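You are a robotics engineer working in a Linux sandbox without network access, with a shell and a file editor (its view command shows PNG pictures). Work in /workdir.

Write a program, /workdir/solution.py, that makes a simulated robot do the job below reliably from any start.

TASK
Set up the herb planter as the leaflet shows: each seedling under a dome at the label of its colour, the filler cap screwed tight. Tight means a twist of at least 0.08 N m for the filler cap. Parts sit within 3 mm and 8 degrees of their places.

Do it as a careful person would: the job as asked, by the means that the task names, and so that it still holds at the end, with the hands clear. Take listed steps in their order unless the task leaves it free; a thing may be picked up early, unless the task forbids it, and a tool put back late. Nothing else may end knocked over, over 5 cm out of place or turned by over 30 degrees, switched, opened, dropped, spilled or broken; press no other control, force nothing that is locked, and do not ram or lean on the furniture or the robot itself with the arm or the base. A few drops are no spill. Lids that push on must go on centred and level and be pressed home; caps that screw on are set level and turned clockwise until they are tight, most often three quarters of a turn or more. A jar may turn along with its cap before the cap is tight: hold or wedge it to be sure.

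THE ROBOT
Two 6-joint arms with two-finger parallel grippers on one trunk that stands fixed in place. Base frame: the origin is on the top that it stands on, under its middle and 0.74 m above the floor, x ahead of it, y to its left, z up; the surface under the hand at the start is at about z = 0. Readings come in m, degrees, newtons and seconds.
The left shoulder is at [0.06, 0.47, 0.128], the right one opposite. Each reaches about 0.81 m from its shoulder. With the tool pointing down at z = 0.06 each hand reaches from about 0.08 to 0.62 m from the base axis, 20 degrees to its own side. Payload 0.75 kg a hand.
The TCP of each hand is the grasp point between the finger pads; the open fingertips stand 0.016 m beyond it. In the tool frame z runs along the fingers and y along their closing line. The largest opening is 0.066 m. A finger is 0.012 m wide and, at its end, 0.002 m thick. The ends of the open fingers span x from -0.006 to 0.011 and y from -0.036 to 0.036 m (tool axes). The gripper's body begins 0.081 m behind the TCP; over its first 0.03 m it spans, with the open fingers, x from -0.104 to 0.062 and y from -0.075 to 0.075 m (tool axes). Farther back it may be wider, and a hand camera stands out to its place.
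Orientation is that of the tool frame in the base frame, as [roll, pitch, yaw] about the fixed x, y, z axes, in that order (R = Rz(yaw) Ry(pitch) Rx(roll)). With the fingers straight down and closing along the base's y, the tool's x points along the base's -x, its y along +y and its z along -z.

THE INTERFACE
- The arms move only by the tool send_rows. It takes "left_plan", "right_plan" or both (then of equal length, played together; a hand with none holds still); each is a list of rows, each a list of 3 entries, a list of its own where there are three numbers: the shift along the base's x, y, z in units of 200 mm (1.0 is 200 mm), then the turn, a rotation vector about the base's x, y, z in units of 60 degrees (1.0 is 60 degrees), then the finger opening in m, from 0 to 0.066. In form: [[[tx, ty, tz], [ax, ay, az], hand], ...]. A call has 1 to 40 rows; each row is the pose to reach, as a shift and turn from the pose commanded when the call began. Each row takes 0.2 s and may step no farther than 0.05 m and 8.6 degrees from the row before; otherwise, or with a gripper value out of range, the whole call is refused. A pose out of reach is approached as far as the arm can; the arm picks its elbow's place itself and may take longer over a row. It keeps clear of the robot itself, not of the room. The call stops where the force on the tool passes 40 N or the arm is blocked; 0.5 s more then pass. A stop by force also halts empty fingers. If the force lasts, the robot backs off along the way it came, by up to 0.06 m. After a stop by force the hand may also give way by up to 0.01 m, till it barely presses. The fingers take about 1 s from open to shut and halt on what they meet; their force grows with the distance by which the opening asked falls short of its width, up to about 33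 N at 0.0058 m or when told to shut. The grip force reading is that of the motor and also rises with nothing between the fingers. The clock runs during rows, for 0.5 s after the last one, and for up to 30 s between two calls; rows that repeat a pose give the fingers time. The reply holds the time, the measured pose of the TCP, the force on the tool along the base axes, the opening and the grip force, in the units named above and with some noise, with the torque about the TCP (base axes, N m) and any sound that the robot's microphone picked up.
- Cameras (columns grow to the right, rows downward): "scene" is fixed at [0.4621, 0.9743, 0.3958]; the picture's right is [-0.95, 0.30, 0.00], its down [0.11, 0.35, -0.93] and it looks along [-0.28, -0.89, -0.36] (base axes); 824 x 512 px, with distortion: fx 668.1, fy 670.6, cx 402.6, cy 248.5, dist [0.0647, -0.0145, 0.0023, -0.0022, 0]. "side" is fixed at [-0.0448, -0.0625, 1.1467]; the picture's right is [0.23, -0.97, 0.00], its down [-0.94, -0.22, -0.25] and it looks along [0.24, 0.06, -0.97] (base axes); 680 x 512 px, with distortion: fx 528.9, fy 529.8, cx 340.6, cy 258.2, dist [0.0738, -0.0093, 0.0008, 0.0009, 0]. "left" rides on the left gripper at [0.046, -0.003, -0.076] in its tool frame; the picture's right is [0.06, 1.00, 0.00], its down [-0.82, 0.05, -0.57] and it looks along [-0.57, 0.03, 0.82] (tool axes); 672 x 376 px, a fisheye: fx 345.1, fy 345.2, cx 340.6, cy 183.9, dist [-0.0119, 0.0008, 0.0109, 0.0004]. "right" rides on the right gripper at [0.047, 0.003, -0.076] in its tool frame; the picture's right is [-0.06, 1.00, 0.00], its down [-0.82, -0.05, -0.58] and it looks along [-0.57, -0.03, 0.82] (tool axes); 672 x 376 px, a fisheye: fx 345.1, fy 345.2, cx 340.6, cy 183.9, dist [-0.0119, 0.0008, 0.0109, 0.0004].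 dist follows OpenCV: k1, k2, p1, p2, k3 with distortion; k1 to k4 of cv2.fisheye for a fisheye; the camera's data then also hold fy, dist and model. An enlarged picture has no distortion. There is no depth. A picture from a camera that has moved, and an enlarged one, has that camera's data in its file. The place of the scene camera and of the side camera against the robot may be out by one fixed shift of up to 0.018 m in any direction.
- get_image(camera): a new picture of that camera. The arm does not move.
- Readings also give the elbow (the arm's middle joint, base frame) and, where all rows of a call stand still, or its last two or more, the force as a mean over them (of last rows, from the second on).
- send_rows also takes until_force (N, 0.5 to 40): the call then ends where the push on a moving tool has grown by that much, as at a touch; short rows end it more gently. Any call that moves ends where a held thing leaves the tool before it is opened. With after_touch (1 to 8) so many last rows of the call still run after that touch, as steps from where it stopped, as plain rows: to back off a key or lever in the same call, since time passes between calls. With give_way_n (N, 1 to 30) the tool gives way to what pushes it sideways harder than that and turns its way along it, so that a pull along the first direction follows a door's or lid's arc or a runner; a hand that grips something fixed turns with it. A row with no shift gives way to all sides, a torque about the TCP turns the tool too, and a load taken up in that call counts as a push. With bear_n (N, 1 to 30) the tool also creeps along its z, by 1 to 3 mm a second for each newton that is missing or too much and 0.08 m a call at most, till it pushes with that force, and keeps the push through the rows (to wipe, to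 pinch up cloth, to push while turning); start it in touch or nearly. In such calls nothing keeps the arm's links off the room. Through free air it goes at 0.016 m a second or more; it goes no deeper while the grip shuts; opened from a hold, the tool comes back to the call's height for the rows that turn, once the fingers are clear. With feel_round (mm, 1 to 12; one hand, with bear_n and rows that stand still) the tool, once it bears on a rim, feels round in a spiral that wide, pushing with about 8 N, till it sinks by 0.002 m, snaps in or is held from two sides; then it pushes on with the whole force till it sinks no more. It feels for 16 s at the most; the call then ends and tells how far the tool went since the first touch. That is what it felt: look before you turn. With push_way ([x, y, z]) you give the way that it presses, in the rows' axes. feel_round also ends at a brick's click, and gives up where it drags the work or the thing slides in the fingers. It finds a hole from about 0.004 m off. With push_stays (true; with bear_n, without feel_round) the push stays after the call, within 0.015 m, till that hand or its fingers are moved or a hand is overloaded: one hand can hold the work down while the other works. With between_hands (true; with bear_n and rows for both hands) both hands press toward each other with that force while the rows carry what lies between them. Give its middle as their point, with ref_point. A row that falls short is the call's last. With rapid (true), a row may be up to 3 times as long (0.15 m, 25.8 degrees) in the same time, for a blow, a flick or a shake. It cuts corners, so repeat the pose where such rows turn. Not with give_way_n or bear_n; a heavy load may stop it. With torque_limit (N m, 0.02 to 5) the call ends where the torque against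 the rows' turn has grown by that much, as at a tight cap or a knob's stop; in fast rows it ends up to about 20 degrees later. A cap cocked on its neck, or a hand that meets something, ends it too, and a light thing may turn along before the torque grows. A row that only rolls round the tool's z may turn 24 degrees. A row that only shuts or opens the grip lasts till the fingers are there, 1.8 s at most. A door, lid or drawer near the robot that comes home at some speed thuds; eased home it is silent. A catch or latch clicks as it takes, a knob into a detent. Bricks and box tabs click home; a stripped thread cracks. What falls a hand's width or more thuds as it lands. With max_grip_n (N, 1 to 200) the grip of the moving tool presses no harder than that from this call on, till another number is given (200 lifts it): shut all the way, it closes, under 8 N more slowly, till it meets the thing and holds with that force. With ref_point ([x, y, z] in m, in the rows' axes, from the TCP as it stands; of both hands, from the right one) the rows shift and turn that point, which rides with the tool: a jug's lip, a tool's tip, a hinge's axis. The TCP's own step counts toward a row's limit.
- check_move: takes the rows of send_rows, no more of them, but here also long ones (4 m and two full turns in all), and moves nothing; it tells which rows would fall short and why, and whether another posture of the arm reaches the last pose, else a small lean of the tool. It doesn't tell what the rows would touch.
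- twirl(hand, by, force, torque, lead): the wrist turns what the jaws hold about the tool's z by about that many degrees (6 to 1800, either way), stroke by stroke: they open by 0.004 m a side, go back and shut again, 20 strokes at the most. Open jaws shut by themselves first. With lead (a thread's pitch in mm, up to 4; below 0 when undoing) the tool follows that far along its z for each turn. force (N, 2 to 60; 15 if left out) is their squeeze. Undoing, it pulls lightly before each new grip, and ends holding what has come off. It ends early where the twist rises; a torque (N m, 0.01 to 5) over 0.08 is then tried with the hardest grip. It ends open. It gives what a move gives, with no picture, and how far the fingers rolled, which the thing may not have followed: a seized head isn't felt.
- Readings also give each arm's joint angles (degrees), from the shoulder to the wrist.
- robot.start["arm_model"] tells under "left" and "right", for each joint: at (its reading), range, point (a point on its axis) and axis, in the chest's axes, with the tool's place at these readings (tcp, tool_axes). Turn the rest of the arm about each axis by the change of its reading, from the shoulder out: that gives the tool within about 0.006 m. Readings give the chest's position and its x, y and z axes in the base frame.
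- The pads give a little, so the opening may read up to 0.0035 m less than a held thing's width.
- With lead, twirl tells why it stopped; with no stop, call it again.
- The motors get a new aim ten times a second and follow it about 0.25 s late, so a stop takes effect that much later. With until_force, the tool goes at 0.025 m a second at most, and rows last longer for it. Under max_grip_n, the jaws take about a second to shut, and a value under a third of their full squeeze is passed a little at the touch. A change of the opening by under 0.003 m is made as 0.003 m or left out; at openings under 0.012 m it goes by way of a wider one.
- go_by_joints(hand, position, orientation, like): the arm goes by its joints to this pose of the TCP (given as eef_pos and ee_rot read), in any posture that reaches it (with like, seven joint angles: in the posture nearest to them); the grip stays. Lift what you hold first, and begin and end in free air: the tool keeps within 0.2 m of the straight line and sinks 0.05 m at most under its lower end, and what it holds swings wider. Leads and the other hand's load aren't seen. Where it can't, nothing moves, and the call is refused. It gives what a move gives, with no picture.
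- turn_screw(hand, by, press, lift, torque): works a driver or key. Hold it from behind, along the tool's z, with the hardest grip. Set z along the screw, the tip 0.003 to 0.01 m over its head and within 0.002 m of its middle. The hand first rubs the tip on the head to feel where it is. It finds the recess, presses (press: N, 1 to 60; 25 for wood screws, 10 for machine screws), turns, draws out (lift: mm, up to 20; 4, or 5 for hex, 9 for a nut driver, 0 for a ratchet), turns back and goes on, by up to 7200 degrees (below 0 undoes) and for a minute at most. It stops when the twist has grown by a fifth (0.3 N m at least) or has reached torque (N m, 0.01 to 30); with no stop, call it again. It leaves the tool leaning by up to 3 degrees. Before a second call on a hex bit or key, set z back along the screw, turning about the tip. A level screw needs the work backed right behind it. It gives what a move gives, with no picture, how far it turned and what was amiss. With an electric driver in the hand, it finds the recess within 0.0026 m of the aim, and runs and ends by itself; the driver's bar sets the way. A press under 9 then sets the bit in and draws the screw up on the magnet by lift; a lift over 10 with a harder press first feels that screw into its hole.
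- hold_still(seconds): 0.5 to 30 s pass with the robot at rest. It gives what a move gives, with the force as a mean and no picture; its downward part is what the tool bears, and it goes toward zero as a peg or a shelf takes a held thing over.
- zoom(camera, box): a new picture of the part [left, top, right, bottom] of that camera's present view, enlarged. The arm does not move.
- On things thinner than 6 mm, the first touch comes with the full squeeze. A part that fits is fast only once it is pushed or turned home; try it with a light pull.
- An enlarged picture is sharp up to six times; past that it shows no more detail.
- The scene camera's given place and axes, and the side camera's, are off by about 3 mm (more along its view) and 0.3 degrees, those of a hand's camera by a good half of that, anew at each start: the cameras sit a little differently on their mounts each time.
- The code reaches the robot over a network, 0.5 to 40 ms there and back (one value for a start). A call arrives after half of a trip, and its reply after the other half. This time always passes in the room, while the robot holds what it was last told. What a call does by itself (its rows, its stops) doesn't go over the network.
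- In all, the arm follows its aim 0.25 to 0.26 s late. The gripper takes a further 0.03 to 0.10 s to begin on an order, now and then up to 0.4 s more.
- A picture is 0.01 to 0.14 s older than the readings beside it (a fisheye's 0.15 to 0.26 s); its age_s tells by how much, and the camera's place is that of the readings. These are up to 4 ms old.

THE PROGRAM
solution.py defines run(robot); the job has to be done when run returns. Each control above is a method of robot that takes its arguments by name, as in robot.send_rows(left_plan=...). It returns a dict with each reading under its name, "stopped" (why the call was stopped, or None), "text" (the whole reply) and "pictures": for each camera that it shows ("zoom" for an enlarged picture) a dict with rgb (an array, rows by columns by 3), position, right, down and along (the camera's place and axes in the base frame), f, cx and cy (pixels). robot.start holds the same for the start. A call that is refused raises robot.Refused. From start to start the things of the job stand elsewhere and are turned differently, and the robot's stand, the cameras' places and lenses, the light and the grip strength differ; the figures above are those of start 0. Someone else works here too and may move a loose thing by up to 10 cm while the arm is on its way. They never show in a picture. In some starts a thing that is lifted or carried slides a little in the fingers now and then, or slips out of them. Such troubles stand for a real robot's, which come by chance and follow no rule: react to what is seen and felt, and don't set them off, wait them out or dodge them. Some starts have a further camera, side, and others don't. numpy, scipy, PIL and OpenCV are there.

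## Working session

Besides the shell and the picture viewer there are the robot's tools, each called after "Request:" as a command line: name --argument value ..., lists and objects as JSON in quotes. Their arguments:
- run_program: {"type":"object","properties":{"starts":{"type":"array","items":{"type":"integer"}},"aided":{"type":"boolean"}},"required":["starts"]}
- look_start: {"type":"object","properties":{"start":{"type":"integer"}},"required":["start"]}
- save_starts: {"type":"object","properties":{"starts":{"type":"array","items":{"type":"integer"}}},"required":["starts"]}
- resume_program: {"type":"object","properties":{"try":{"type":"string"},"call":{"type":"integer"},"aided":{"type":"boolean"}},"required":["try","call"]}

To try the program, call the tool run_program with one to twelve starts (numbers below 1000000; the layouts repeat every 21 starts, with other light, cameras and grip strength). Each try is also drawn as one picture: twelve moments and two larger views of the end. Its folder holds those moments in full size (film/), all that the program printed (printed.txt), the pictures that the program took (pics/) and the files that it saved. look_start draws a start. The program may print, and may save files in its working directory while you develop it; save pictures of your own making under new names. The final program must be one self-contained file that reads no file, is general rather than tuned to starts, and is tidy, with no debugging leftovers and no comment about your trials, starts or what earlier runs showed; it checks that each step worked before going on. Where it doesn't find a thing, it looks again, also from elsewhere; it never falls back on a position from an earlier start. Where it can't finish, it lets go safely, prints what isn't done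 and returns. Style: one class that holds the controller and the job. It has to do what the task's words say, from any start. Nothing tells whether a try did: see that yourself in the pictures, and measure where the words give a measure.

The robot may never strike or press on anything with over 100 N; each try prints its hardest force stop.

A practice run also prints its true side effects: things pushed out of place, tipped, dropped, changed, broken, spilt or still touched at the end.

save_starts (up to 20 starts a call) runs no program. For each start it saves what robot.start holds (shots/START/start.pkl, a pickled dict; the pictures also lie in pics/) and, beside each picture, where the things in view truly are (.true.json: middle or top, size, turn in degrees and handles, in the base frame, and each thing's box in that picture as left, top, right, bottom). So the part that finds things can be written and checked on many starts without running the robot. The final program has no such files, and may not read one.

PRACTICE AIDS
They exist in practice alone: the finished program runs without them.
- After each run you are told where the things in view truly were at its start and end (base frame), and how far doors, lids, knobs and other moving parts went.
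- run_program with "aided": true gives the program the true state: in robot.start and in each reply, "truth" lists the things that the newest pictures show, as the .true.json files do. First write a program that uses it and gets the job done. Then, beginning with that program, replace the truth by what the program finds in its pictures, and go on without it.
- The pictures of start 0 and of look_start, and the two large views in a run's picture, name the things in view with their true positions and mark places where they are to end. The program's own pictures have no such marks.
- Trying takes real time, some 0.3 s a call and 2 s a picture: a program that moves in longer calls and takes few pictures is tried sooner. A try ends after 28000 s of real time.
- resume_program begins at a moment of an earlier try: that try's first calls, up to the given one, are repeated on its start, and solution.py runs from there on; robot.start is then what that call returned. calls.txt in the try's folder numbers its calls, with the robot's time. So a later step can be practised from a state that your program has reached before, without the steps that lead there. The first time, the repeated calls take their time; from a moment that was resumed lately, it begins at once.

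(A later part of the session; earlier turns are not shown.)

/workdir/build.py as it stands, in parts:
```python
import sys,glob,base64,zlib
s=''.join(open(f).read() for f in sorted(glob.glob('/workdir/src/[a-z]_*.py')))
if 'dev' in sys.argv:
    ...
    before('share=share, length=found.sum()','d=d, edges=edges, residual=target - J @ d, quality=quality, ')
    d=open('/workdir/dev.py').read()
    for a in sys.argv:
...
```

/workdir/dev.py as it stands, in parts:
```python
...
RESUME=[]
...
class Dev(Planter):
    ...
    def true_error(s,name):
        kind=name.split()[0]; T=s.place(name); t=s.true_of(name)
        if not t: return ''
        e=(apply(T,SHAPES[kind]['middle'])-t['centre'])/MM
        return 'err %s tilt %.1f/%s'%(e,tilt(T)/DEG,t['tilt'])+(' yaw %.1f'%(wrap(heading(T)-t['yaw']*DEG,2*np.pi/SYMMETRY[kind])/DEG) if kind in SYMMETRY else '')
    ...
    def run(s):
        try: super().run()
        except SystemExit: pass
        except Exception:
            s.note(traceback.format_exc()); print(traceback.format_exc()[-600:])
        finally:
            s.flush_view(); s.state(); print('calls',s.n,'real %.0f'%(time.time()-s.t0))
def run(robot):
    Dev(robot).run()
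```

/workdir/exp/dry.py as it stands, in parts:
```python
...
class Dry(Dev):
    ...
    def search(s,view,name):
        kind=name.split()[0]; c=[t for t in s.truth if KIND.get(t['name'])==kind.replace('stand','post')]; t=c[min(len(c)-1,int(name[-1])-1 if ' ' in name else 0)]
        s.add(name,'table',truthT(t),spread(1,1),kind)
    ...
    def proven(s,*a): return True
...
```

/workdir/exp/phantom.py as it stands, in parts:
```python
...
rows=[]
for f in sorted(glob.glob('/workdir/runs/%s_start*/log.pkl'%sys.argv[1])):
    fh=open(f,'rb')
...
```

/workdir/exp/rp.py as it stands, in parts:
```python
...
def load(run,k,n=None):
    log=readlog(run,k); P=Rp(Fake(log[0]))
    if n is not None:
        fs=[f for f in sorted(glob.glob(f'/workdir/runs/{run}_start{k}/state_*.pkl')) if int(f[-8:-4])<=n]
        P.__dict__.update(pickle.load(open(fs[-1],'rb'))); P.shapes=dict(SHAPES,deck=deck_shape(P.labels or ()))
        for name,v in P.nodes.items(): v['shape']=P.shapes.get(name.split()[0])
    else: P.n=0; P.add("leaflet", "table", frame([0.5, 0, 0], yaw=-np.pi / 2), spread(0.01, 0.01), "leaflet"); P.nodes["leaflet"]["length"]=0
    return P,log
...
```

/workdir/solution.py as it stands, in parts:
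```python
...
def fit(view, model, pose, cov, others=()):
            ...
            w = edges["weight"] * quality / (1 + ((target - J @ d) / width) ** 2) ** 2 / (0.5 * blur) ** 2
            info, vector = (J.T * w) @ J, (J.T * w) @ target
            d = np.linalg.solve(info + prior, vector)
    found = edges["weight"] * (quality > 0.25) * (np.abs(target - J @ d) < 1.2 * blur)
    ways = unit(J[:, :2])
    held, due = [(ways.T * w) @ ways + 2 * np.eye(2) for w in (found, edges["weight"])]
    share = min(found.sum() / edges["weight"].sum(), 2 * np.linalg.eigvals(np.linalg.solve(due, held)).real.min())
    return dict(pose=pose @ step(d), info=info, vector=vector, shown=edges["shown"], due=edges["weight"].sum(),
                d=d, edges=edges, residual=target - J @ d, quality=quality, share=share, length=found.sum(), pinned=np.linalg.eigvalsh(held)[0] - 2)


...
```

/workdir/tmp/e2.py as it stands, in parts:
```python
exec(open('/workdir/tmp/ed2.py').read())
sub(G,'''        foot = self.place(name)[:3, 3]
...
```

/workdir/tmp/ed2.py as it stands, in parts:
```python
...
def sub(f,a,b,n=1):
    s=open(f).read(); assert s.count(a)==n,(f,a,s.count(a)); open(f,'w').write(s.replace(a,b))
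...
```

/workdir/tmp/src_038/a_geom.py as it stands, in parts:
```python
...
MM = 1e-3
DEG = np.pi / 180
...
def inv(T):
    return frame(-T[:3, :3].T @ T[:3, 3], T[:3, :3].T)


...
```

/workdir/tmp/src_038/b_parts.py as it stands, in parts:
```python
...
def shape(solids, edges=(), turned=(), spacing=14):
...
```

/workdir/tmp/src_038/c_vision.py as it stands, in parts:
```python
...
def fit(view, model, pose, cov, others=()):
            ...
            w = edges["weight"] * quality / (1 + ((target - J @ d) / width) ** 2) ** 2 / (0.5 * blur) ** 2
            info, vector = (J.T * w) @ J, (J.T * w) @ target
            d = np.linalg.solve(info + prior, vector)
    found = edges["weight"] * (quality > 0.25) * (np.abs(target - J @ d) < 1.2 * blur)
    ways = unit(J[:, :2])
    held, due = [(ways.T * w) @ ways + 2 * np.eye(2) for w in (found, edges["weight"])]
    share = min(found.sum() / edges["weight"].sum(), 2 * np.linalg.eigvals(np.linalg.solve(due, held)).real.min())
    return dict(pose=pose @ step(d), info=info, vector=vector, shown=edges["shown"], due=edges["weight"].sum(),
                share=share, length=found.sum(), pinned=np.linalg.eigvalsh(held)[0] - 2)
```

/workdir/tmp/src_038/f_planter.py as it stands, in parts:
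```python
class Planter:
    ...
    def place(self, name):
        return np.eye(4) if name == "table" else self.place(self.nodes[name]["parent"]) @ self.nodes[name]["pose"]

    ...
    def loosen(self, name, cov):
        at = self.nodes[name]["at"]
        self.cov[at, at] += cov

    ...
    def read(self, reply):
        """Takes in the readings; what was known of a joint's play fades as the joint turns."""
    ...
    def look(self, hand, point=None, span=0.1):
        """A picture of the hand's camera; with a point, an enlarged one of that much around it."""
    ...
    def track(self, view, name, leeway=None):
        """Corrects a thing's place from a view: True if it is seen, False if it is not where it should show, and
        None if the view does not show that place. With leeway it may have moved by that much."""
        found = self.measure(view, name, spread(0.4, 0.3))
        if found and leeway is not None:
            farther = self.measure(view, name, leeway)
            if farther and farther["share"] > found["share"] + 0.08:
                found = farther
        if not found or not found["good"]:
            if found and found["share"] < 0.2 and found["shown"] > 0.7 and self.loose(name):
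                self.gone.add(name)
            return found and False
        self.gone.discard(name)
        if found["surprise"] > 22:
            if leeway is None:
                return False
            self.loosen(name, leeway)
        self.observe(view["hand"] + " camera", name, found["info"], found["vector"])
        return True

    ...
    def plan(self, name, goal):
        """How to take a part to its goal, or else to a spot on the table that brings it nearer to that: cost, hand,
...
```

```bash
cd /workdir && cat dev.py
```

```text
# ================================================================== development wrapper (not in the final program)
import pickle, time, traceback, os, base64, zlib
np.set_printoptions(precision=2, suppress=True, linewidth=220, floatmode='fixed', sign=' ')
KIND={'planter tank':'tank','planter deck':'deck','level float':'float','planting cup':'cup','basil seedling':'green','shiso seedling':'purple','chive seedling':'yellow','seedling dome':'dome','lamp post':'post','lamp hood':'hood','filler cap':'cap','post holder':'stand','seedling holder':'tray'}
def truthT(t):
    T=frame([t['centre'][0],t['centre'][1],t['foot_top_z'][0]],yaw=t['yaw']*DEG)
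    return T@frame([0,.0295,0]) if t['name']=='lamp hood' else T
RESUME=[]
UNTIL=None
SABOTAGE={}
class Dev(Planter):
    def __init__(s,robot):
        s.n=0; s.t0=time.time(); s.f=open('dev.txt','w'); s.logf=open('log.pkl','wb'); s.truth=robot.start.get('truth') or []; s.time=0; s.im=None
        s.seen=[dict(t) for t in s.truth]; os.makedirs('v',exist_ok=True); s.keep('start',{},robot.start); s.resumed=bool(RESUME)
        if RESUME:
            s.__dict__.update(min((pickle.loads(zlib.decompress(base64.b64decode(x))) for x in RESUME),key=lambda d:sum(np.linalg.norm(d['arms'][h]['tool'][:3,3]-robot.start[h+'_eef_pos']) for h in HANDS))); s.robot=robot; s.resumed=True
            robot.start=dict(robot.start,pictures=s.lenses); s.shapes=dict(SHAPES,deck=deck_shape(s.labels or ()))
            for n,v in s.nodes.items(): v['shape']=s.shapes.get(n.split()[0]); v['how']=HANDLING.get(n.split()[0])
            s.fixtures=[(MAST,np.eye(4))]+[(ARM_BASE,frame(a['shoulder'][:3,3]*[1,1,0])) for a in s.arms.values()]
        else:
            s.lenses={h:dict(robot.start['pictures'][h],rgb=np.zeros(robot.start['pictures'][h]['rgb'].shape[:2],bool)) for h in HANDS}; super().__init__(robot)
    def keep(s,control,args,r):
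        pickle.dump(dict(r,control=control,args=args,n=s.n,pictures={c:dict(p) for c,p in r.get('pictures',{}).items() if control in('start','get_image','zoom')}),s.logf); s.logf.flush()
    def note(s,*a):
        print('%4d %5.0f %5.0f'%(s.n,s.time,time.time()-s.t0),*[('%.4f'%x if isinstance(x,float) else x) for x in a],file=s.f,flush=True)
    def call(s,control,**a):
        s.n+=1
        try: r=super().call(control,**a)
        except RuntimeError: s.n-=1; raise
        s.keep(control,a,r); s.time=r.get('t',s.time)
        if 'truth' in r: s.truth=r['truth']
        extra=[l for l in r['text'].split('\n') if l and 'joints allow' not in l and not l.startswith(('left_','right_','chest','t:'))]
        if control=='send_rows' and (r.get('stopped') or extra): s.note('REPLY',r.get('stopped'),extra)
        return r
    def flush_view(s):
        if s.im is not None: cv2.imwrite(s.im[0],s.im[1],[cv2.IMWRITE_JPEG_QUALITY,85])
        s.im=None
    def look(s,hand,*a,**k):
        s.flush_view(); v=super().look(hand,*a,**k); sc=2 if v['blur']==1 else 1
        s.im=['v/%04d.jpg'%s.n,cv2.resize(np.clip(v['rgb'][...,::-1]*1.2,0,255).astype(np.uint8),None,fx=sc,fy=sc,interpolation=cv2.INTER_CUBIC),sc]
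        cv2.putText(s.im[1],'%d %s'%(s.n,hand),(5,20),0,.7,(0,255,255),2); s.note('look',hand,'zoom' if sc==1 else '','tcp',s.place(hand)[:3,3]*1e3); return v
    def measure(s,view,name,leeway):
        r=super().measure(view,name,leeway); s.fits.append(r); return r
    fits=[]
    def true_of(s,name):
        kind=name.split()[0]; c=[t for t in s.truth if KIND.get(t['name'])==kind]
        if c: mid=apply(s.place(name),SHAPES[kind]['middle']); return min(c,key=lambda t:np.linalg.norm(mid-t['centre']))
    def true_error(s,name):
        kind=name.split()[0]; T=s.place(name); t=s.true_of(name)
        if not t: return ''
        e=(apply(T,SHAPES[kind]['middle'])-t['centre'])/MM
        return 'err %s tilt %.1f/%s'%(e,tilt(T)/DEG,t['tilt'])+(' yaw %.1f'%(wrap(heading(T)-t['yaw']*DEG,2*np.pi/SYMMETRY[kind])/DEG) if kind in SYMMETRY else '')
    def track(s,view,name,leeway=None):
        s.fits=[]; ok=super().track(view,name,leeway); rs=[r for r in s.fits if r]
        if rs:
            r=rs[-1] if len(rs)>1 and rs[-1]['share']>rs[0]['share']+.08 else rs[0]; sc=s.im[2] if s.im else 1
            for u,q,e in zip(project(view['lens'],apply(r['pose'],r['edges']['P'])),r['quality'],r['residual']) if s.im else ():
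                cv2.circle(s.im[1],tuple(int(x) for x in np.round(((u+.5)*sc-.5)*8)),7,(0,255,0) if q>.25 and abs(e)<1.2*view['blur'] else (0,0,255) if q>.25 else (255,0,255),-1,shift=3)
            s.note('   ',name.ljust(7),ok,'sh %.2f len %3d shown %.2f chi %4.1f'%(r['share'],r['length'],r['shown'],r['surprise']),'d',r['d'][:3]/MM,r['d'][3:]/DEG,s.true_error(name))
        elif leeway is not None: s.note('   ',name.ljust(7),ok)
        return ok
    def search(s,view,name):
        super().search(view,name)
        if name in s.things(): s.note('FOUND',name,s.place(name)[:3,3]/MM,s.true_error(name))
    def search_fallen(s,view,name):
        t=time.time(); s.note('FALLEN?',name); super().search_fallen(view,name)
        if name in s.things(): s.note('FOUND fallen',name,s.place(name)[:3,3]/MM,s.true_error(name))
    def pick(s,hand,name,hold):
        super().pick(hand,name,hold); rng=s.__dict__.setdefault('rng',np.random.default_rng(int(abs(s.arms['left']['mount'][:3].sum())*1e7)))
        if name not in s.__dict__.setdefault('spoilt',[]) and rng.random()<SABOTAGE.get(name.split()[0],0):
            s.spoilt.append(name); T=s.place(hand); w=rng.standard_normal(3)*[1,1,0]; goal=s.place('tank')[:3,3]; d=(goal-T[:3,3])*[1,1,0]
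            shift=unit(d)*rng.choice([0,.03,.06,np.linalg.norm(d)],p=[.25,.3,.3,.15])+UP*rng.uniform(.01,.05)
            if np.linalg.norm(shift)>.1: shift[2]=max(0,.13-s.place(name)[2,3])
            q=s.posture(hand,frame(T[:3,3]+shift,rot(unit(w)*rng.uniform(10,28)*DEG)@T[:3,:3]))
            if np.isfinite(strain(q)) and s.room(hand,q).min()>.004:
                s.travel(hand,q); s.note('SABOTAGE',name,s.place(name)[:3,3]/MM,'tilt %.0f'%(tilt(s.place(name))/DEG)); s.grip(hand,WIDE_OPEN); s.arms[hand]['opening']=0.
                raise RuntimeError('sabotage')
    def steer(s,hand,goal,free=True):
        super().steer(hand,goal,free); m=(goal-s.place(hand))[:3,3]; s.note('steer',hand,'free' if free else 'touch','miss',m/MM,'rot',motion(s.place(hand),goal)[3:]/DEG,'z %.1f'%(goal[2,3]/MM))
    def twist(s,hand,angle):
        q=s.arms[hand]['q'][5]; ok=super().twist(hand,angle); s.note('screw',(s.arms[hand]['q'][5]-q)/DEG,angle/DEG,ok,'z %.1f'%(s.nodes['cap']['pose'][2,3]/MM)); return ok
    def wiggle(s,hand,name,*a):
        s.note('WIGGLE',name,a[-1]); super().wiggle(hand,name,*a)
    def lower(s,hand,name,parent,home):
        s.note('OVER',name,parent,motion(s.place(parent)@home,s.place(name))/np.r_[[MM]*3,[DEG]*3],s.true_error(name),'|',s.true_error(parent) if parent!='table' else ''); return super().lower(hand,name,parent,home)
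    def dropped(s,hand):
        name=s.arms[hand]['holds']; s.note('DROPPED',name,s.place(name)[:3,3]/MM); super().dropped(hand); s.note('DROPPED to',s.nodes[name]['parent'])
    def travel(s,hand,goal):
        super().travel(hand,goal); s.note('travel',hand,'miss',(goal-s.arms[hand]['q'])/DEG,'q',s.arms[hand]['q']/DEG)
    def grip(s,hand,opening,**k):
        super().grip(hand,opening,**k); s.note('grip',hand,float(opening),'width %.1f'%(s.arms[hand]['width']/MM))
    def doubt(s,a,b):
        d=super().doubt(a,b); s.note('doubt',a,b,'%.2f'%(d[0]/MM)); return d
    def plan(s,name,goal):
        w=super().plan(name,goal); s.note('PLAN',name,w['hand'],'lean %.0f'%(np.arcsin(w['grip']['hold'][2,0])/DEG),'w %.0f z %.0f'%(w['grip']['width']/MM,w['grip']['point'][2]/MM),'cost %.1f'%w['cost'],None if w['spot'] is None else (w['spot'][:2,3].round(2).tolist(),round(tilt(w['spot'])/DEG))); return w
    def attempt(s,action,*a):
        def logged(*a):
            try: return action(*a)
            except RuntimeError as e: s.note('TROUBLE',e); raise
            except ValueError: s.note('TROUBLE BUG',traceback.format_exc()[-700:].replace('\n',' | ')); raise
        return super().attempt(logged,*a)
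    def state(s):
        for h,a in s.arms.items(): s.note(h,'offsets',a['error'][:6]/DEG,'base',(s.place(h+' base')[:3,3]-a['shoulder'][:3,3])/MM,'mount',motion(a['mount'],s.nodes[h+' camera']['pose'])[:3]/MM)
        for name in s.things():
            s.note('  =',name.ljust(7),s.nodes[name]['parent'].ljust(7),s.nodes[name]['pose'][:3,3]/MM,'yaw %.1f'%(heading(s.nodes[name]['pose'])/DEG),s.true_error(name) if name not in('leaflet','sleeve') else '')
    def save(s,tag):
        keep={k:v for k,v in s.__dict__.items() if k not in('robot','f','logf','im','fits','t0','shapes','fixtures')}
        keep['nodes']={k:dict(v,shape=None) for k,v in s.nodes.items()}
        pickle.dump(keep,open('state_%04d.pkl'%s.n,'wb')); s.note('STATE',tag,s.n)
    def survey(s):
        if not s.resumed: super().survey(); s.state(); s.note('MISSING',s.missing())
    def finish(s,name,parent,home):
        s.save('before '+name); ok=super().finish(name,parent,home)
        s.note('DONE' if ok else 'FAILED',name,*((motion(home,s.nodes[name]['pose'])[:3]/MM,motion(home,s.nodes[name]['pose'])[3:]/DEG,s.true_of(name)) if name in s.nodes else ()))
        if UNTIL in(name,'one'): raise SystemExit
        if not ok and SABOTAGE and name!='deck': s.__dict__.setdefault('skipped',[]).append(name); return True
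        return ok
    def remaining(s):
        sk=s.__dict__.get('skipped',[]); return [x for x in super().remaining() if x[0] not in sk and x[1] not in sk]
    def run(s):
        try: super().run()
        except SystemExit: pass
        except Exception:
            s.note(traceback.format_exc()); print(traceback.format_exc()[-600:])
        finally:
            s.flush_view(); s.state(); print('calls',s.n,'real %.0f'%(time.time()-s.t0))
def run(robot):
    Dev(robot).run()
```

```bash
cd /workdir && cat > exp/heldfits.py <<'E'
# surprising fits of held parts, by whose view
import re,glob,sys
for f in sorted(sum([glob.glob(f'/workdir/runs/{r}_start*/dev.txt') for r in sys.argv[2:]],[])):
    held=None; hand=None; look=None; plan=None; out=[]
    for l in open(f):
        w=l.split()
        if len(w)<4: continue
        if w[3]=='PLAN': plan=(w[4],w[5])
        if w[3]=='grip' and plan and w[4]==plan[1]:
            held=plan[0] if float(w[5])==0 else None
        if w[3]=='look': look=w[4]+('z' if 'zoom' in l else ' ')
        if held and w[3]==held and held in sys.argv[1].split(',') and 'sh' in w:
            m=re.search(r'(True|False) sh (\S+) len +(\d+) shown (\S+) chi +(\S+) d (.*)',l)
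            out.append((float(m[5]),w[0],'own' if look[:-1]==plan[1] else 'oth',look[-1],m[1],m[2],m[3],m[5],re.sub(r' +',' ',m[6]).replace('[ ','[')))
        if w[3] in('DONE','FAILED','TROUBLE','OVER') and out:
            if max(o[0] for o in out)>22 or any(o[4]=='False' for o in out):
                print(f.split('/')[3],held)
                for o in out: print('    ',*o[1:])
            out=[]
E
python3 exp/heldfits.py post 030 034 036 037 039 | cut -c1-120
```

```text
030_start110 post
     423 own   True 0.61 64 26.2 [14.49 -0.57 1.05] [-0.36 -5.37 -0.27] 
     426 own   True 0.65 70 6.2 [0.70 2.07 -1.39] [0.62 -0.44 0.13] 
     428 oth   True 0.99 134 129.9 [-16.37 -0.21 1.34] [0.15 5.79 0.70] 
     429 oth z True 1.00 78 1.7 [-0.20 0.44 0.37] [-0.09 -0.24 -0.10] 
     432 oth   True 0.92 106 1.5 [-0.69 -0.18 1.02] [0.23 0.19 -0.33] 
     433 oth z True 1.00 77 2.4 [-0.54 -0.17 0.51] [0.09 0.05 -0.22] 
030_start113 post
     427 own   True 0.83 92 0.7 [0.48 0.32 0.46] [0.01 0.18 -0.17] 
     429 own   True 0.83 93 7.4 [-1.78 -0.68 0.51] [-0.29 0.60 -0.01] 
     431 oth   True 0.92 106 3.0 [-0.54 0.64 0.26] [-0.02 -0.00 -0.01] 
     432 oth z True 1.00 78 27.6 [-0.80 1.23 -0.72] [0.22 -0.09 0.04] 
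     435 oth   True 0.96 127 0.7 [0.38 0.29 -0.05] [-0.21 0.22 0.04] 
     436 oth z True 0.97 74 0.6 [-0.19 -0.02 0.26] [-0.04 0.12 0.14] 
034_start118 post
     497 own   True 0.86 119 4.2 [-0.60 -2.41 1.44] [-0.61 -0.02 0.03] 
     499 own   True 0.78 104 24.1 [0.03 1.40 0.85] [0.03 -0.06 0.64] 
     501 oth   True 0.92 100 10.7 [-0.47 0.81 -1.94] [0.43 -0.08 -0.83] 
     502 oth z True 0.98 70 16.9 [-0.29 0.56 -1.63] [0.14 -0.25 -0.33] 
034_start126 post
     455 own   True 0.69 65 8.7 [-1.30 1.03 -2.98] [0.25 0.40 -0.45] 
     457 own   True 0.64 63 9.3 [7.06 0.18 1.38] [-0.04 -2.51 -0.87] 
     459 oth   True 0.96 79 1.1 [-0.90 1.18 -0.18] [0.37 0.34 0.14] 
     460 oth z False 0.34 56 14.4 [-3.22 0.22 -0.70] [-0.18 0.85 -0.57] 
     463 oth   True 0.90 106 39.5 [-6.42 0.12 1.36] [0.04 2.18 0.13] 
     464 oth z True 0.99 76 7.3 [-0.88 -0.30 -0.05] [-0.16 -0.02 0.56] 
034_start127 post
     458 own   True 0.84 88 26.3 [14.38 0.32 0.81] [-0.05 -5.22 0.17] 
     460 own   True 0.92 98 4.7 [-0.15 1.75 1.44] [0.60 0.07 -0.17] 
     462 oth   True 0.96 76 1.0 [0.07 -1.10 0.46] [-0.30 0.03 -0.29] 
     463 oth z True 0.87 63 38.0 [-0.02 1.38 0.72] [0.22 0.07 2.42] 
     466 oth   True 0.92 105 9.5 [-11.66 1.22 7.61] [0.39 3.90 -1.87] 
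     467 oth z True 0.86 61 12.2 [-1.03 -0.31 -0.25] [0.01 0.08 0.16] 
034_start127 post
     482 own   True 0.71 70 13.4 [-6.53 2.97 -5.00] [1.13 2.10 -1.52] 
     484 own   True 0.97 93 46.2 [13.80 -0.29 -3.84] [-0.11 -4.86 1.06] 
     486 oth   True 0.96 128 2.7 [-6.87 0.50 -1.04] [0.32 2.25 -0.16] 
     487 oth z True 0.97 69 6.9 [0.55 -0.05 -1.50] [0.05 -0.01 -0.09] 
     490 oth   True 0.94 111 13.0 [0.48 -2.01 0.82] [-0.56 -0.49 0.17] 
     491 oth z True 1.00 75 5.1 [0.22 -0.70 -0.04] [-0.17 -0.19 -0.09] 
036_start137 post
     490 own   True 0.77 72 13.3 [0.41 1.33 3.26] [0.15 -0.35 -0.75] 
     492 own   True 0.73 69 3.8 [0.02 1.32 0.92] [0.32 -0.00 -0.07] 
     494 oth   True 0.78 96 24.4 [-8.64 -0.98 -2.64] [-0.40 3.06 0.14] 
     495 oth z True 0.99 81 5.4 [0.49 1.42 -0.38] [0.52 -0.39 0.52] 
     498 oth   True 0.95 124 7.9 [0.88 1.63 -1.24] [0.39 -0.35 -0.10] 
     499 oth z True 1.00 63 4.5 [0.15 0.53 -0.21] [0.01 -0.09 0.14] 
036_start138 post
     422 own   False 0.38 58 6.8 [0.20 1.73 -2.50] [0.02 -0.04 -1.05] 
     424 own   True 0.82 115 1.9 [-0.93 1.73 -0.52] [0.85 0.19 -0.06] 
     426 oth   True 0.94 105 3.5 [-0.31 -0.64 -0.33] [-0.24 0.39 0.00] 
     427 oth z True 1.00 75 11.6 [-0.02 -1.31 -0.23] [-0.10 0.36 -0.08] 
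037_start147 post
     448 own   True 0.89 85 5.6 [2.63 0.28 2.16] [-0.12 -1.12 -0.11] 
     450 own   True 0.76 75 12.1 [-0.32 1.47 2.02] [0.56 0.28 -0.31] 
     452 oth   True 0.94 109 9.1 [-2.12 -1.42 -1.91] [-0.55 0.53 -0.09] 
     453 oth z False 0.25 56 8.3 [-0.82 0.17 0.14] [0.07 0.01 0.13] 
     456 oth   True 0.95 124 7.0 [-0.08 1.45 -0.48] [0.73 -0.39 0.70] 
     457 oth z True 0.99 75 29.6 [-0.40 0.45 -2.37] [0.02 -0.40 0.14] 
     460 oth   True 0.95 112 5.1 [0.01 -0.63 1.18] [0.08 -0.30 -0.22] 
     461 oth z True 0.97 74 8.7 [-0.93 -0.14 0.16] [0.02 0.02 -0.20] 
039_start159 post
     551 own   True 0.63 89 2.2 [-0.78 2.02 -1.23] [0.97 0.30 -0.15] 
     553 own   True 0.82 104 116.5 [-0.33 -1.66 -6.14] [-0.39 0.27 -0.11] 
     556 oth   True 0.81 94 6.8 [0.44 -0.44 0.15] [-0.62 -0.19 -0.60] 
     557 oth z True 0.97 67 31.2 [0.35 -1.63 0.71] [-0.38 -0.06 -0.08] 
     560 oth   True 0.97 49 1.8 [1.40 1.38 1.14] [0.40 -0.66 0.48] 
     561 oth z True 1.00 97 1.9 [0.33 0.19 0.04] [0.01 0.00 0.23] 
039_start160 post
     461 own   True 0.88 129 2.2 [0.58 -3.28 0.37] [-1.24 -0.07 -0.51] 
     463 own   True 0.94 129 29.6 [0.73 2.84 0.19] [1.05 -0.11 -0.05] 
     466 oth   True 0.97 109 3.6 [-0.38 0.62 -0.87] [0.09 -0.21 0.67] 
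     467 oth z True 0.99 73 0.9 [-0.28 0.24 -0.21] [-0.01 0.01 0.10] 
039_start164 post
     441 own   True 0.93 107 0.8 [-1.20 -0.16 -0.51] [0.04 0.67 0.43] 
     443 own   True 0.92 108 4.2 [-0.28 -0.46 -0.35] [0.02 0.17 0.28] 
     446 oth   True 0.79 37 139.7 [6.19 13.10 -1.12] [5.11 -1.45 -3.67] 
     447 oth z True 0.83 69 28.7 [-2.03 -7.82 9.66] [-3.71 0.16 -6.90] 
     450 oth   True 0.82 90 5.1 [-0.47 -2.07 2.24] [-0.57 -0.34 3.35] 
     451 oth z True 0.78 57 13.1 [-1.54 -1.99 1.25] [-0.11 0.00 4.48] 
039_start164 post
     547 own   True 0.65 76 8.4 [3.02 1.72 0.80] [0.48 -1.65 -0.34] 
     551 own   True 0.90 96 1012.6 [-3.68 1.10 -12.33] [0.15 1.30 2.89] 
     554 oth   True 0.67 24 0.2 [0.91 -0.10 0.21] [-0.02 -0.20 -0.01] 
     555 oth z False 0.55 32 291.2 [-16.44 -1.94 1.55] [-0.77 6.65 -0.67] 
```

```bash
cd /workdir && for f in $(grep -l "does not go home" runs/0[123][0-9]_start*/dev.txt); do echo $f; grep -E "lower|TROUBLE" $f | grep -B1 "does not go home" | grep -v "^--" | awk '{$2="";$3="";print}' | paste - - ; done 2>/dev/null | cut -c1-120
```

```text
runs/011_start0/dev.txt
464   lower post 0.0225 0.0280	465   TROUBLE RuntimeError: the post does not go home
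479   lower post 0.0225 0.0280	480   TROUBLE RuntimeError: the post does not go home
495   lower post 0.0225 0.0270	496   TROUBLE RuntimeError: the post does not go home
509   lower post 0.0140 0.0236	510   TROUBLE RuntimeError: the post does not go home
548   lower post 0.0225 0.0286	549   TROUBLE RuntimeError: the post does not go home
592   lower hood -0.0030 0.0055	593   TROUBLE RuntimeError: the hood does not go home
609   lower hood -0.0030 0.0051	610   TROUBLE RuntimeError: the hood does not go home
626   lower hood -0.0030 0.0051	627   TROUBLE RuntimeError: the hood does not go home
679   lower hood -0.0030 0.0054	680   TROUBLE RuntimeError: the hood does not go home
696   lower hood -0.0030 0.0055	697   TROUBLE RuntimeError: the hood does not go home
735   lower hood -0.0030 0.0055	736   TROUBLE RuntimeError: the hood does not go home
753   lower hood -0.0030 0.0048	754   TROUBLE RuntimeError: the hood does not go home
791   lower hood -0.0030 0.0052	792   TROUBLE RuntimeError: the hood does not go home
runs/011_start12/dev.txt
407   lower post 0.0140 0.0189	408   TROUBLE RuntimeError: the post does not go home
runs/011_start13/dev.txt
502   lower hood -0.0030 0.0043	503   TROUBLE RuntimeError: the hood does not go home
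540   lower hood -0.0030 0.0042	541   TROUBLE RuntimeError: the hood does not go home
runs/011_start3/dev.txt
354   lower dome 1 0.0045 0.0099	355   TROUBLE RuntimeError: the dome 1 does not go home
445   lower post 0.0140 0.0250	446   TROUBLE RuntimeError: the post does not go home
460   lower post 0.0225 0.0280	461   TROUBLE RuntimeError: the post does not go home
runs/011_start7/dev.txt
418   lower hood 0.0130 0.0179	419   TROUBLE RuntimeError: the hood does not go home
runs/022_start95/dev.txt
134   lower deck -0.0030 0.0055	135   TROUBLE the deck does not go home
runs/030_start112/dev.txt
430   lower post 0.0217 0.0282	431   TROUBLE the post does not go home
runs/030_start114/dev.txt
507   lower hood 0.0130 0.0228	508   TROUBLE the hood does not go home
525   lower hood 0.0130 0.0251	526   TROUBLE the hood does not go home
586   lower hood 0.0130 0.0255	587   TROUBLE the hood does not go home
613   lower hood 0.0130 0.0250	614   TROUBLE the hood does not go home
652   lower hood 0.0130 0.0250	653   TROUBLE the hood does not go home
693   lower hood 0.0210 0.0262	694   TROUBLE the hood does not go home
712   lower hood 0.0130 0.0253	713   TROUBLE the hood does not go home
731   lower hood 0.0130 0.0250	732   TROUBLE the hood does not go home
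runs/034_start104/dev.txt
140   lower deck -0.0030 0.0057	141   TROUBLE the deck does not go home
runs/034_start127/dev.txt
475   lower post 0.0052 0.0107	476   TROUBLE the post does not go home
runs/035_start130/dev.txt
108   lower deck -0.0030 0.0066	109   TROUBLE the deck does not go home
runs/037_start149/dev.txt
254   lower deck 0.0043 0.0100	255   TROUBLE the deck does not go home
275   lower deck 0.0043 0.0094	276   TROUBLE the deck does not go home
295   lower deck 0.0043 0.0100	296   TROUBLE the deck does not go home
316   lower deck 0.0043 0.0098	317   TROUBLE the deck does not go home
364   lower deck 0.0043 0.0098	365   TROUBLE the deck does not go home
385   lower deck 0.0043 0.0098	386   TROUBLE the deck does not go home
405   lower deck 0.0043 0.0095	406   TROUBLE the deck does not go home
429   lower deck 0.0043 0.0098	430   TROUBLE the deck does not go home
476   lower deck 0.0043 0.0097	477   TROUBLE the deck does not go home
494   lower deck 0.0043 0.0099	495   TROUBLE the deck does not go home
517   lower deck 0.0043 0.0096	518   TROUBLE the deck does not go home
runs/039_start164/dev.txt
462   lower post 0.0052 0.0121	463   TROUBLE the post does not go home
```

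```bash
cd /workdir && cat tmp/ed2.py; cat > exp/act.py <<'E'
# active replay: the dev build runs from a saved state and is fed the logged replies.  act.py RUN START STATE UPTO [grep]
import sys,os,pickle,glob,subprocess,re
run_,k,n0,upto=sys.argv[1],sys.argv[2],int(sys.argv[3]),int(sys.argv[4]); d=f'/workdir/runs/{run_}_start{k}'
s=''.join(open(f).read() for f in sorted(glob.glob('/workdir/src/[a-z]_*.py')))
s=s.replace('share=share, length=found.sum()','d=d, edges=edges, residual=target - J @ d, quality=quality, share=share, length=found.sum()')+open('/workdir/dev.py').read()
w=f'/workdir/tmp/act_{run_}_{k}'; os.makedirs(w,exist_ok=True); os.chdir(w); exec(s)
f=open(d+'/log.pkl','rb'); log={}
while True:
    try: r=pickle.load(f)
    except EOFError: break
    if r['n']>upto: break
    if r['n']>=n0 or r['n']==0: log[r['n']]=r
if n0: RESUME.append(base64.b64encode(zlib.compress(open(d+'/state_%04d.pkl'%n0,'rb').read())))
class R:
    class Refused(Exception): pass
    start=log[0]; n=n0
    def __getattr__(s,c):
        def f(**a):
            s.n+=1
            if s.n not in log or log[s.n]['control']!=c: print('ends at',s.n,c,log.get(s.n,{}).get('control')); raise SystemExit
            return log[s.n]
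        return f
D=Dev(R()); D.keep=lambda *a:None; D.state=lambda:None; D.run()
for l in open('dev.txt'):
    if re.search(sys.argv[5] if len(sys.argv)>5 else '.',l): w=l.split(); print(w[0],' '.join(w[3:]).replace('[ ','[')[:150])
E
python3 exp/act.py 039 164 428 452 'post'
```

```text
import os; os.chdir('/workdir/src')
A='a_geom.py'; B='b_parts.py'; C='c_vision.py'; D='d_arm.py'; E='e_ways.py'; F='f_planter.py'; G='g_job.py'; DEV='../dev.py'
def sub(f,a,b,n=1):
    s=open(f).read(); assert s.count(a)==n,(f,a,s.count(a)); open(f,'w').write(s.replace(a,b))
def between(f,a,b,new):
    s=open(f).read(); i=s.index(a); j=s.index(b,i); open(f,'w').write(s[:i]+new+s[j:])
Traceback (most recent call last):
  File "<string>", line 2310, in run
  File "<string>", line 2175, in run
  File "<string>", line 2302, in finish
  File "<string>", line 2298, in save
_pickle.PicklingError: Can't pickle <function <lambda> at 0x7f61dc5d3c40>: attribute lookup <lambda> on __main__ failed

calls 428 real 0
```

```bash
cd /workdir && sed -i 's/^D=Dev(R()); .*/Dev.keep=Dev.state=Dev.save=lambda *a:None; D=Dev(R()); D.run()/' exp/act.py && python3 exp/act.py 039 164 428 452 'post'
```

```text
ends at 453 send_rows None
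calls 453 real 18
428 PLAN post right lean -15 w 12 z 137 cost 1.3 None
431 post True sh 0.97 len 84 shown 0.43 chi 0.7 d [-0.43 -0.23 0.30] [-0.06 -0.05 -0.15]
434 post True sh 0.96 len 97 shown 0.51 chi 1.6 d [-0.01 -0.83 0.55] [-0.14 -0.04 0.03]
441 post True sh 0.93 len 107 shown 0.55 chi 0.8 d [-1.20 -0.16 -0.51] [0.04 0.67 0.43]
443 post True sh 0.92 len 108 shown 0.57 chi 4.2 d [-0.28 -0.46 -0.35] [0.02 0.17 0.28]
443 doubt deck post 1.14
446 post True sh 0.79 len 37 shown 0.37 chi 139.7 d [6.19 13.10 -1.12] [5.11 -1.45 -3.67]
447 post True sh 0.83 len 69 shown 0.45 chi 28.7 d [-2.03 -7.82 9.66] [-3.71 0.16 -6.90]
447 doubt deck post 0.91
450 post True sh 0.82 len 90 shown 0.86 chi 5.1 d [-0.47 -2.07 2.24] [-0.57 -0.34 3.35]
451 post True sh 0.78 len 57 shown 0.34 chi 13.1 d [-1.54 -1.99 1.25] [-0.11 0.00 4.48]
451 doubt deck post 0.57
451 doubt deck post 0.57
```

```bash
cd /workdir && python3 - <<'E'
exec(open('/workdir/tmp/ed2.py').read())
sub(F,'''            if leeway is None:
                return False
            self.loosen(name, leeway)''','''            if leeway is None or not self.proven(name, found):
                return False
            self.loosen(name, leeway)''')
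sub(DEV,"""r['d'][3:]/DEG,s.true_error(name))""","""r['d'][3:]/DEG,s.true_error(name),*(['foot',(inv(s.place(s.nodes[name]['parent']))@s.place(name))[:3,3]/MM] if name=='post' else []))""")
E
python3 exp/act.py 039 164 428 452 'post'
```

```text
ends at 449 get_image send_rows
calls 449 real 7
428 PLAN post right lean -15 w 12 z 137 cost 1.3 None
431 post True sh 0.97 len 84 shown 0.43 chi 0.7 d [-0.43 -0.23 0.30] [-0.06 -0.05 -0.15] foot [-0.03 0.03 4.02]
434 post True sh 0.96 len 97 shown 0.51 chi 1.6 d [-0.01 -0.83 0.55] [-0.14 -0.04 0.03] foot [0.02 0.05 4.05]
441 post True sh 0.93 len 107 shown 0.55 chi 0.8 d [-1.20 -0.16 -0.51] [0.04 0.67 0.43] foot [39.62 0.03 146.71]
443 post True sh 0.92 len 108 shown 0.57 chi 4.2 d [-0.28 -0.46 -0.35] [0.02 0.17 0.28] foot [39.52 0.22 146.90]
443 doubt deck post 1.14
446 post False sh 0.79 len 37 shown 0.37 chi 139.7 d [6.19 13.10 -1.12] [5.11 -1.45 -3.67] foot [39.49 0.22 146.91]
447 post False sh 0.70 len 69 shown 0.44 chi 29.3 d [3.82 -1.40 -0.65] [0.02 -0.65 -0.27] foot [39.50 0.22 146.91]
447 doubt deck post 1.16
```

```bash
cd /workdir && python3 - <<'E'
import cv2,numpy as np
a=cv2.imread('tmp/act_039_164/v/0446.jpg')[0:330,520:860]; b=cv2.imread('tmp/act_039_164/v/0447.jpg')
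a=cv2.resize(a,None,fx=2.4,fy=2.4,interpolation=cv2.INTER_CUBIC); b=cv2.resize(b,(a.shape[0],a.shape[0]),interpolation=cv2.INTER_CUBIC)
cv2.imwrite('tmp/m.jpg',np.hstack([a,b]))
E
```

```text
(no output)
```

View /workdir/tmp/m.jpg

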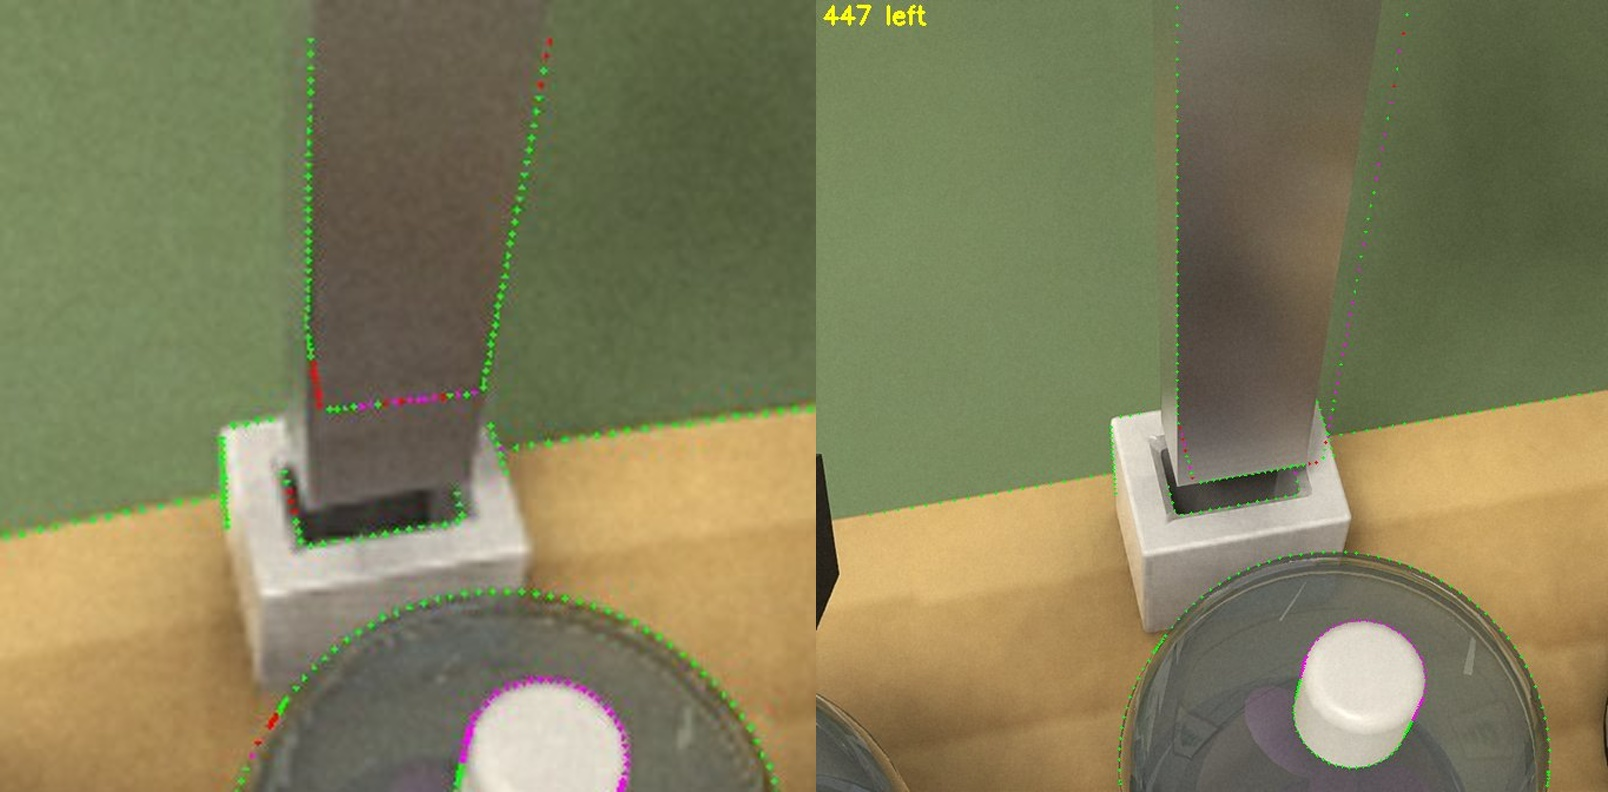

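```bash
cd /workdir && grep -n -i "post\|crease\|MIRROR\|metal" src/b_parts.py src/c_vision.py | cut -c1-200; sed -n 1,60p src/c_vision.py
```

```text
src/b_parts.py:6:    "mirror": (0, 0, 9, 9, 0, 255),
src/b_parts.py:46:def edge(points, tangent, face_a, face_b, spacing, rounding=0.0, crease=False):
src/b_parts.py:48:    face a on its left. A crease shows by shading alone, face a being the brighter."""
src/b_parts.py:54:                spacing=np.full(n, spacing * MM), rounding=np.full(n, rounding * MM), crease=np.full(n, crease))
src/b_parts.py:57:def line(start, end, face_a, face_b, spacing=1.5, rounding=0.0, crease=False):
src/b_parts.py:61:    return edge(start + along[:, None] * tangent, tangent, face_a, face_b, spacing, rounding, crease)
src/b_parts.py:70:def box_edges(x, y, z, colour, crease=False, **options):
src/b_parts.py:74:        edges += [line(p + top, q + top, (UP, colour, 50), (out, colour, height), crease=crease, **options),
src/b_parts.py:82:    return [line(q + UP * z, p + UP * z, (UP, colour, 50), (-out, colour, 50), crease=True, **options)
src/b_parts.py:86:def lathe(profile, at=(0, 0), spacing=1.5, skip=(), creases=()):
src/b_parts.py:88:    rounding) runs up the outside and down the inside; skip and creases are indices of its points."""
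src/b_parts.py:104:        edges.append(edge(at + out * r + UP * z, way * np.cross(UP, out), *faces, spacing, sum(rounding), k in creases))
src/b_parts.py:142:                  line(p, q, (out, "mirror", 70), (-UP, "mirror", 50), 3.0, 4.4)]
src/b_parts.py:147:    profile = [(16, 4, "none"), (16, 34, "mirror"), (12.8, 34, "mirror"), (12.8, 4, "none")]
src/b_parts.py:148:    return shape([drum([(16, 4), (16, 34)], "white")], [], [lathe(profile, spacing=1.0, skip=(1,), creases=(2,))])
src/b_parts.py:155:    edges = box_edges(*board, "wood", crease=True, spacing=2.5, rounding=0.8)
src/b_parts.py:162:    turned.append(lathe([(20, 14, "wood"), (5.5, 14, "wood", 1.0), (5.5, 6, "none")], STEM_HOLE, 1.0, creases=(1,)))
src/b_parts.py:164:                        NECK, 1.0, creases=(2,)))
src/b_parts.py:177:    return shape([drum([(16.8, 0), (16.8, 16)], "blue")], [], [lathe(profile, spacing=1.0, creases=(1,))])
src/b_parts.py:184:    return shape(solids, [], [lathe([(r, z, "black") for r, z in profile], skip=(6,), creases=(8,))])
src/b_parts.py:197:                 [lathe([(r, z, "mirror") for r, z in [(0, 0)] + glass]), lathe(knob, spacing=0.8)])
src/b_parts.py:200:def post_shape():
src/b_parts.py:201:    """A bright metal bar, chamfered at its ends; it shows the same either way up."""
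src/b_parts.py:204:        flank, chamfer = (out, "mirror", 150), (out + UP, "mirror", 2)
src/b_parts.py:205:        edges += [line(p + 158.6 * UP, q + 158.6 * UP, (out + UP, "mirror", 9), flank, 1.0, crease=True),
src/b_parts.py:206:                  line(r + 160 * UP, s + 160 * UP, (UP, "mirror", 9), chamfer, 1.0, crease=True),
src/b_parts.py:207:                  line(p + 1.4 * UP, q + 1.4 * UP, flank, (out - UP, "mirror", 9), 1.0, crease=True),
src/b_parts.py:208:                  line(p + 1.4 * UP, p + 158.6 * UP, (np.cross(out, UP), "mirror", 50), (out, "mirror", 50), 2.0)]
src/b_parts.py:211:    return shape([solid(hull, "mirror")], edges)
src/b_parts.py:251:          "cap": cap_shape(), "cup": cup_shape(), "dome": dome_shape(), "post": post_shape(), "hood": hood_shape(),
src/c_vision.py:5:MIRROR = COLOUR_ID["mirror"]
src/c_vision.py:60:    both = (seen_a > 1) & (seen_b > 1) & ((e["a"] != e["b"]) | e["crease"])
src/c_vision.py:72:            np.where(both | e["crease"] & (e["rounding"] == 0), e["b"], 0), length)]
src/c_vision.py:139:        image = view["rgb"] if colour == MIRROR else colour_map(view, colour)
src/c_vision.py:141:        score = score + (np.minimum(np.abs(contrast).sum(-1) / 40, 1) if colour == MIRROR else contrast).sum(1)
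src/c_vision.py:181:    gate = np.where((edges["inner"] == MIRROR)[:, None], 1.0, gate)
# ------------------------------------------------------------------ seeing

TABLE_RGB = np.array([96.6, 110.0, 75.2])
COLOUR_TABLE = np.array(list(COLOURS.values()), np.float32)
MIRROR = COLOUR_ID["mirror"]


def table_gain(rgb):
    """The gain for each channel that gives the table its nominal colour, or None without enough table."""
    pixels = cv2.blur(rgb, (5, 5))[::4, ::4].reshape(-1, 3).astype(float)
    red, blue = np.log((pixels[:, [0, 2]] + 2) / (pixels[:, [1]] + 2)).T
    table = (red < 0.02) & (red > -0.3) & (blue > -0.6) & (red + blue < -0.4) & (pixels[:, 1] > 45)
    return TABLE_RGB / np.median(pixels[table], axis=0) if table.mean() > 0.08 else None


def likeness(rgb, colour, glare):
    """How well pixels match a colour (0 to 1); colour is an id, or ids that broadcast against them. From the
    level glare on, a channel is overexposed and tells less."""
    red, blue, red_spread, blue_spread, dark, bright = np.moveaxis(COLOUR_TABLE[colour], -1, 0)
    log, level = np.log(rgb + 4), np.maximum(np.maximum(rgb[..., 0], rgb[..., 1]), rgb[..., 2])
    grain = (2.5 / (level + 4)) ** 2 + 0.02 * (rgb > glare).any(-1)
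    d = ((log[..., 0] - log[..., 1] - red) ** 2 / (red_spread ** 2 + grain)
         + (log[..., 2] - log[..., 1] - blue) ** 2 / (blue_spread ** 2 + grain))
    not_darker = np.clip((level - dark) / (0.3 * dark + 1) + 0.5 + (dark == 0), 0, 1)
    not_brighter = np.clip((bright - level) / (0.4 * bright + 1) + 0.5 + 9 * (bright > 250), 0, 1)
    return not_darker * not_brighter / (1 + (d / 2) ** 2)


def colour_map(view, colour):
    if colour not in view["maps"]:
        smooth = cv2.GaussianBlur(view["rgb"], (0, 0), 0.8)
        view["maps"][colour] = likeness(smooth, colour, view["glare"]).astype(np.float32)
    return view["maps"][colour]


def sample(image, pixels):
    pixels = pixels.astype(np.float32)
    return cv2.remap(image, pixels[..., 0], pixels[..., 1], cv2.INTER_LINEAR, borderMode=cv2.BORDER_REPLICATE)


def entry(piece, eye, points, margin):
    """Where the lines from eye through points enter a solid (1 at the point itself, inf for a miss)."""
    normals, offsets = piece["planes"][:, :3], piece["planes"][:, 3]
    height = normals @ eye + offsets - margin
    rate = (points - eye) @ normals.T
    t = -height / np.where(np.abs(rate) < 1e-12, 1e-12, rate)
    enter, leave = np.where(rate < 0, t, 0).max(1), np.where(rate >= 0, t, np.inf).min(1)
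    return np.where(enter < leave, enter, np.inf)


def contour(model, eye, focal):
    """The edge samples that face the eye: the sharp corner's points, the points that show, tangents, the colours
    on their left and right, and the length that each stands for (less where another edge is close)."""
    e = model["edges"]
    distance = np.linalg.norm(eye - e["P"], axis=1)
    seen_a, seen_b = [((eye - e["P"]) * e[normal]).sum(1) * e[width] * focal / distance ** 2
                      for normal, width in (("A", "width_a"), ("B", "width_b"))]
    convex = (np.cross(e["A"], e["B"]) * e["D"]).sum(1) > -1e-6
    a_only, b_only = convex & (seen_a > 0.3) & (seen_b <= 0.3), convex & (seen_b > 0.3) & (seen_a <= 0.3)
    both = (seen_a > 1) & (seen_b > 1) & ((e["a"] != e["b"]) | e["crease"])
```

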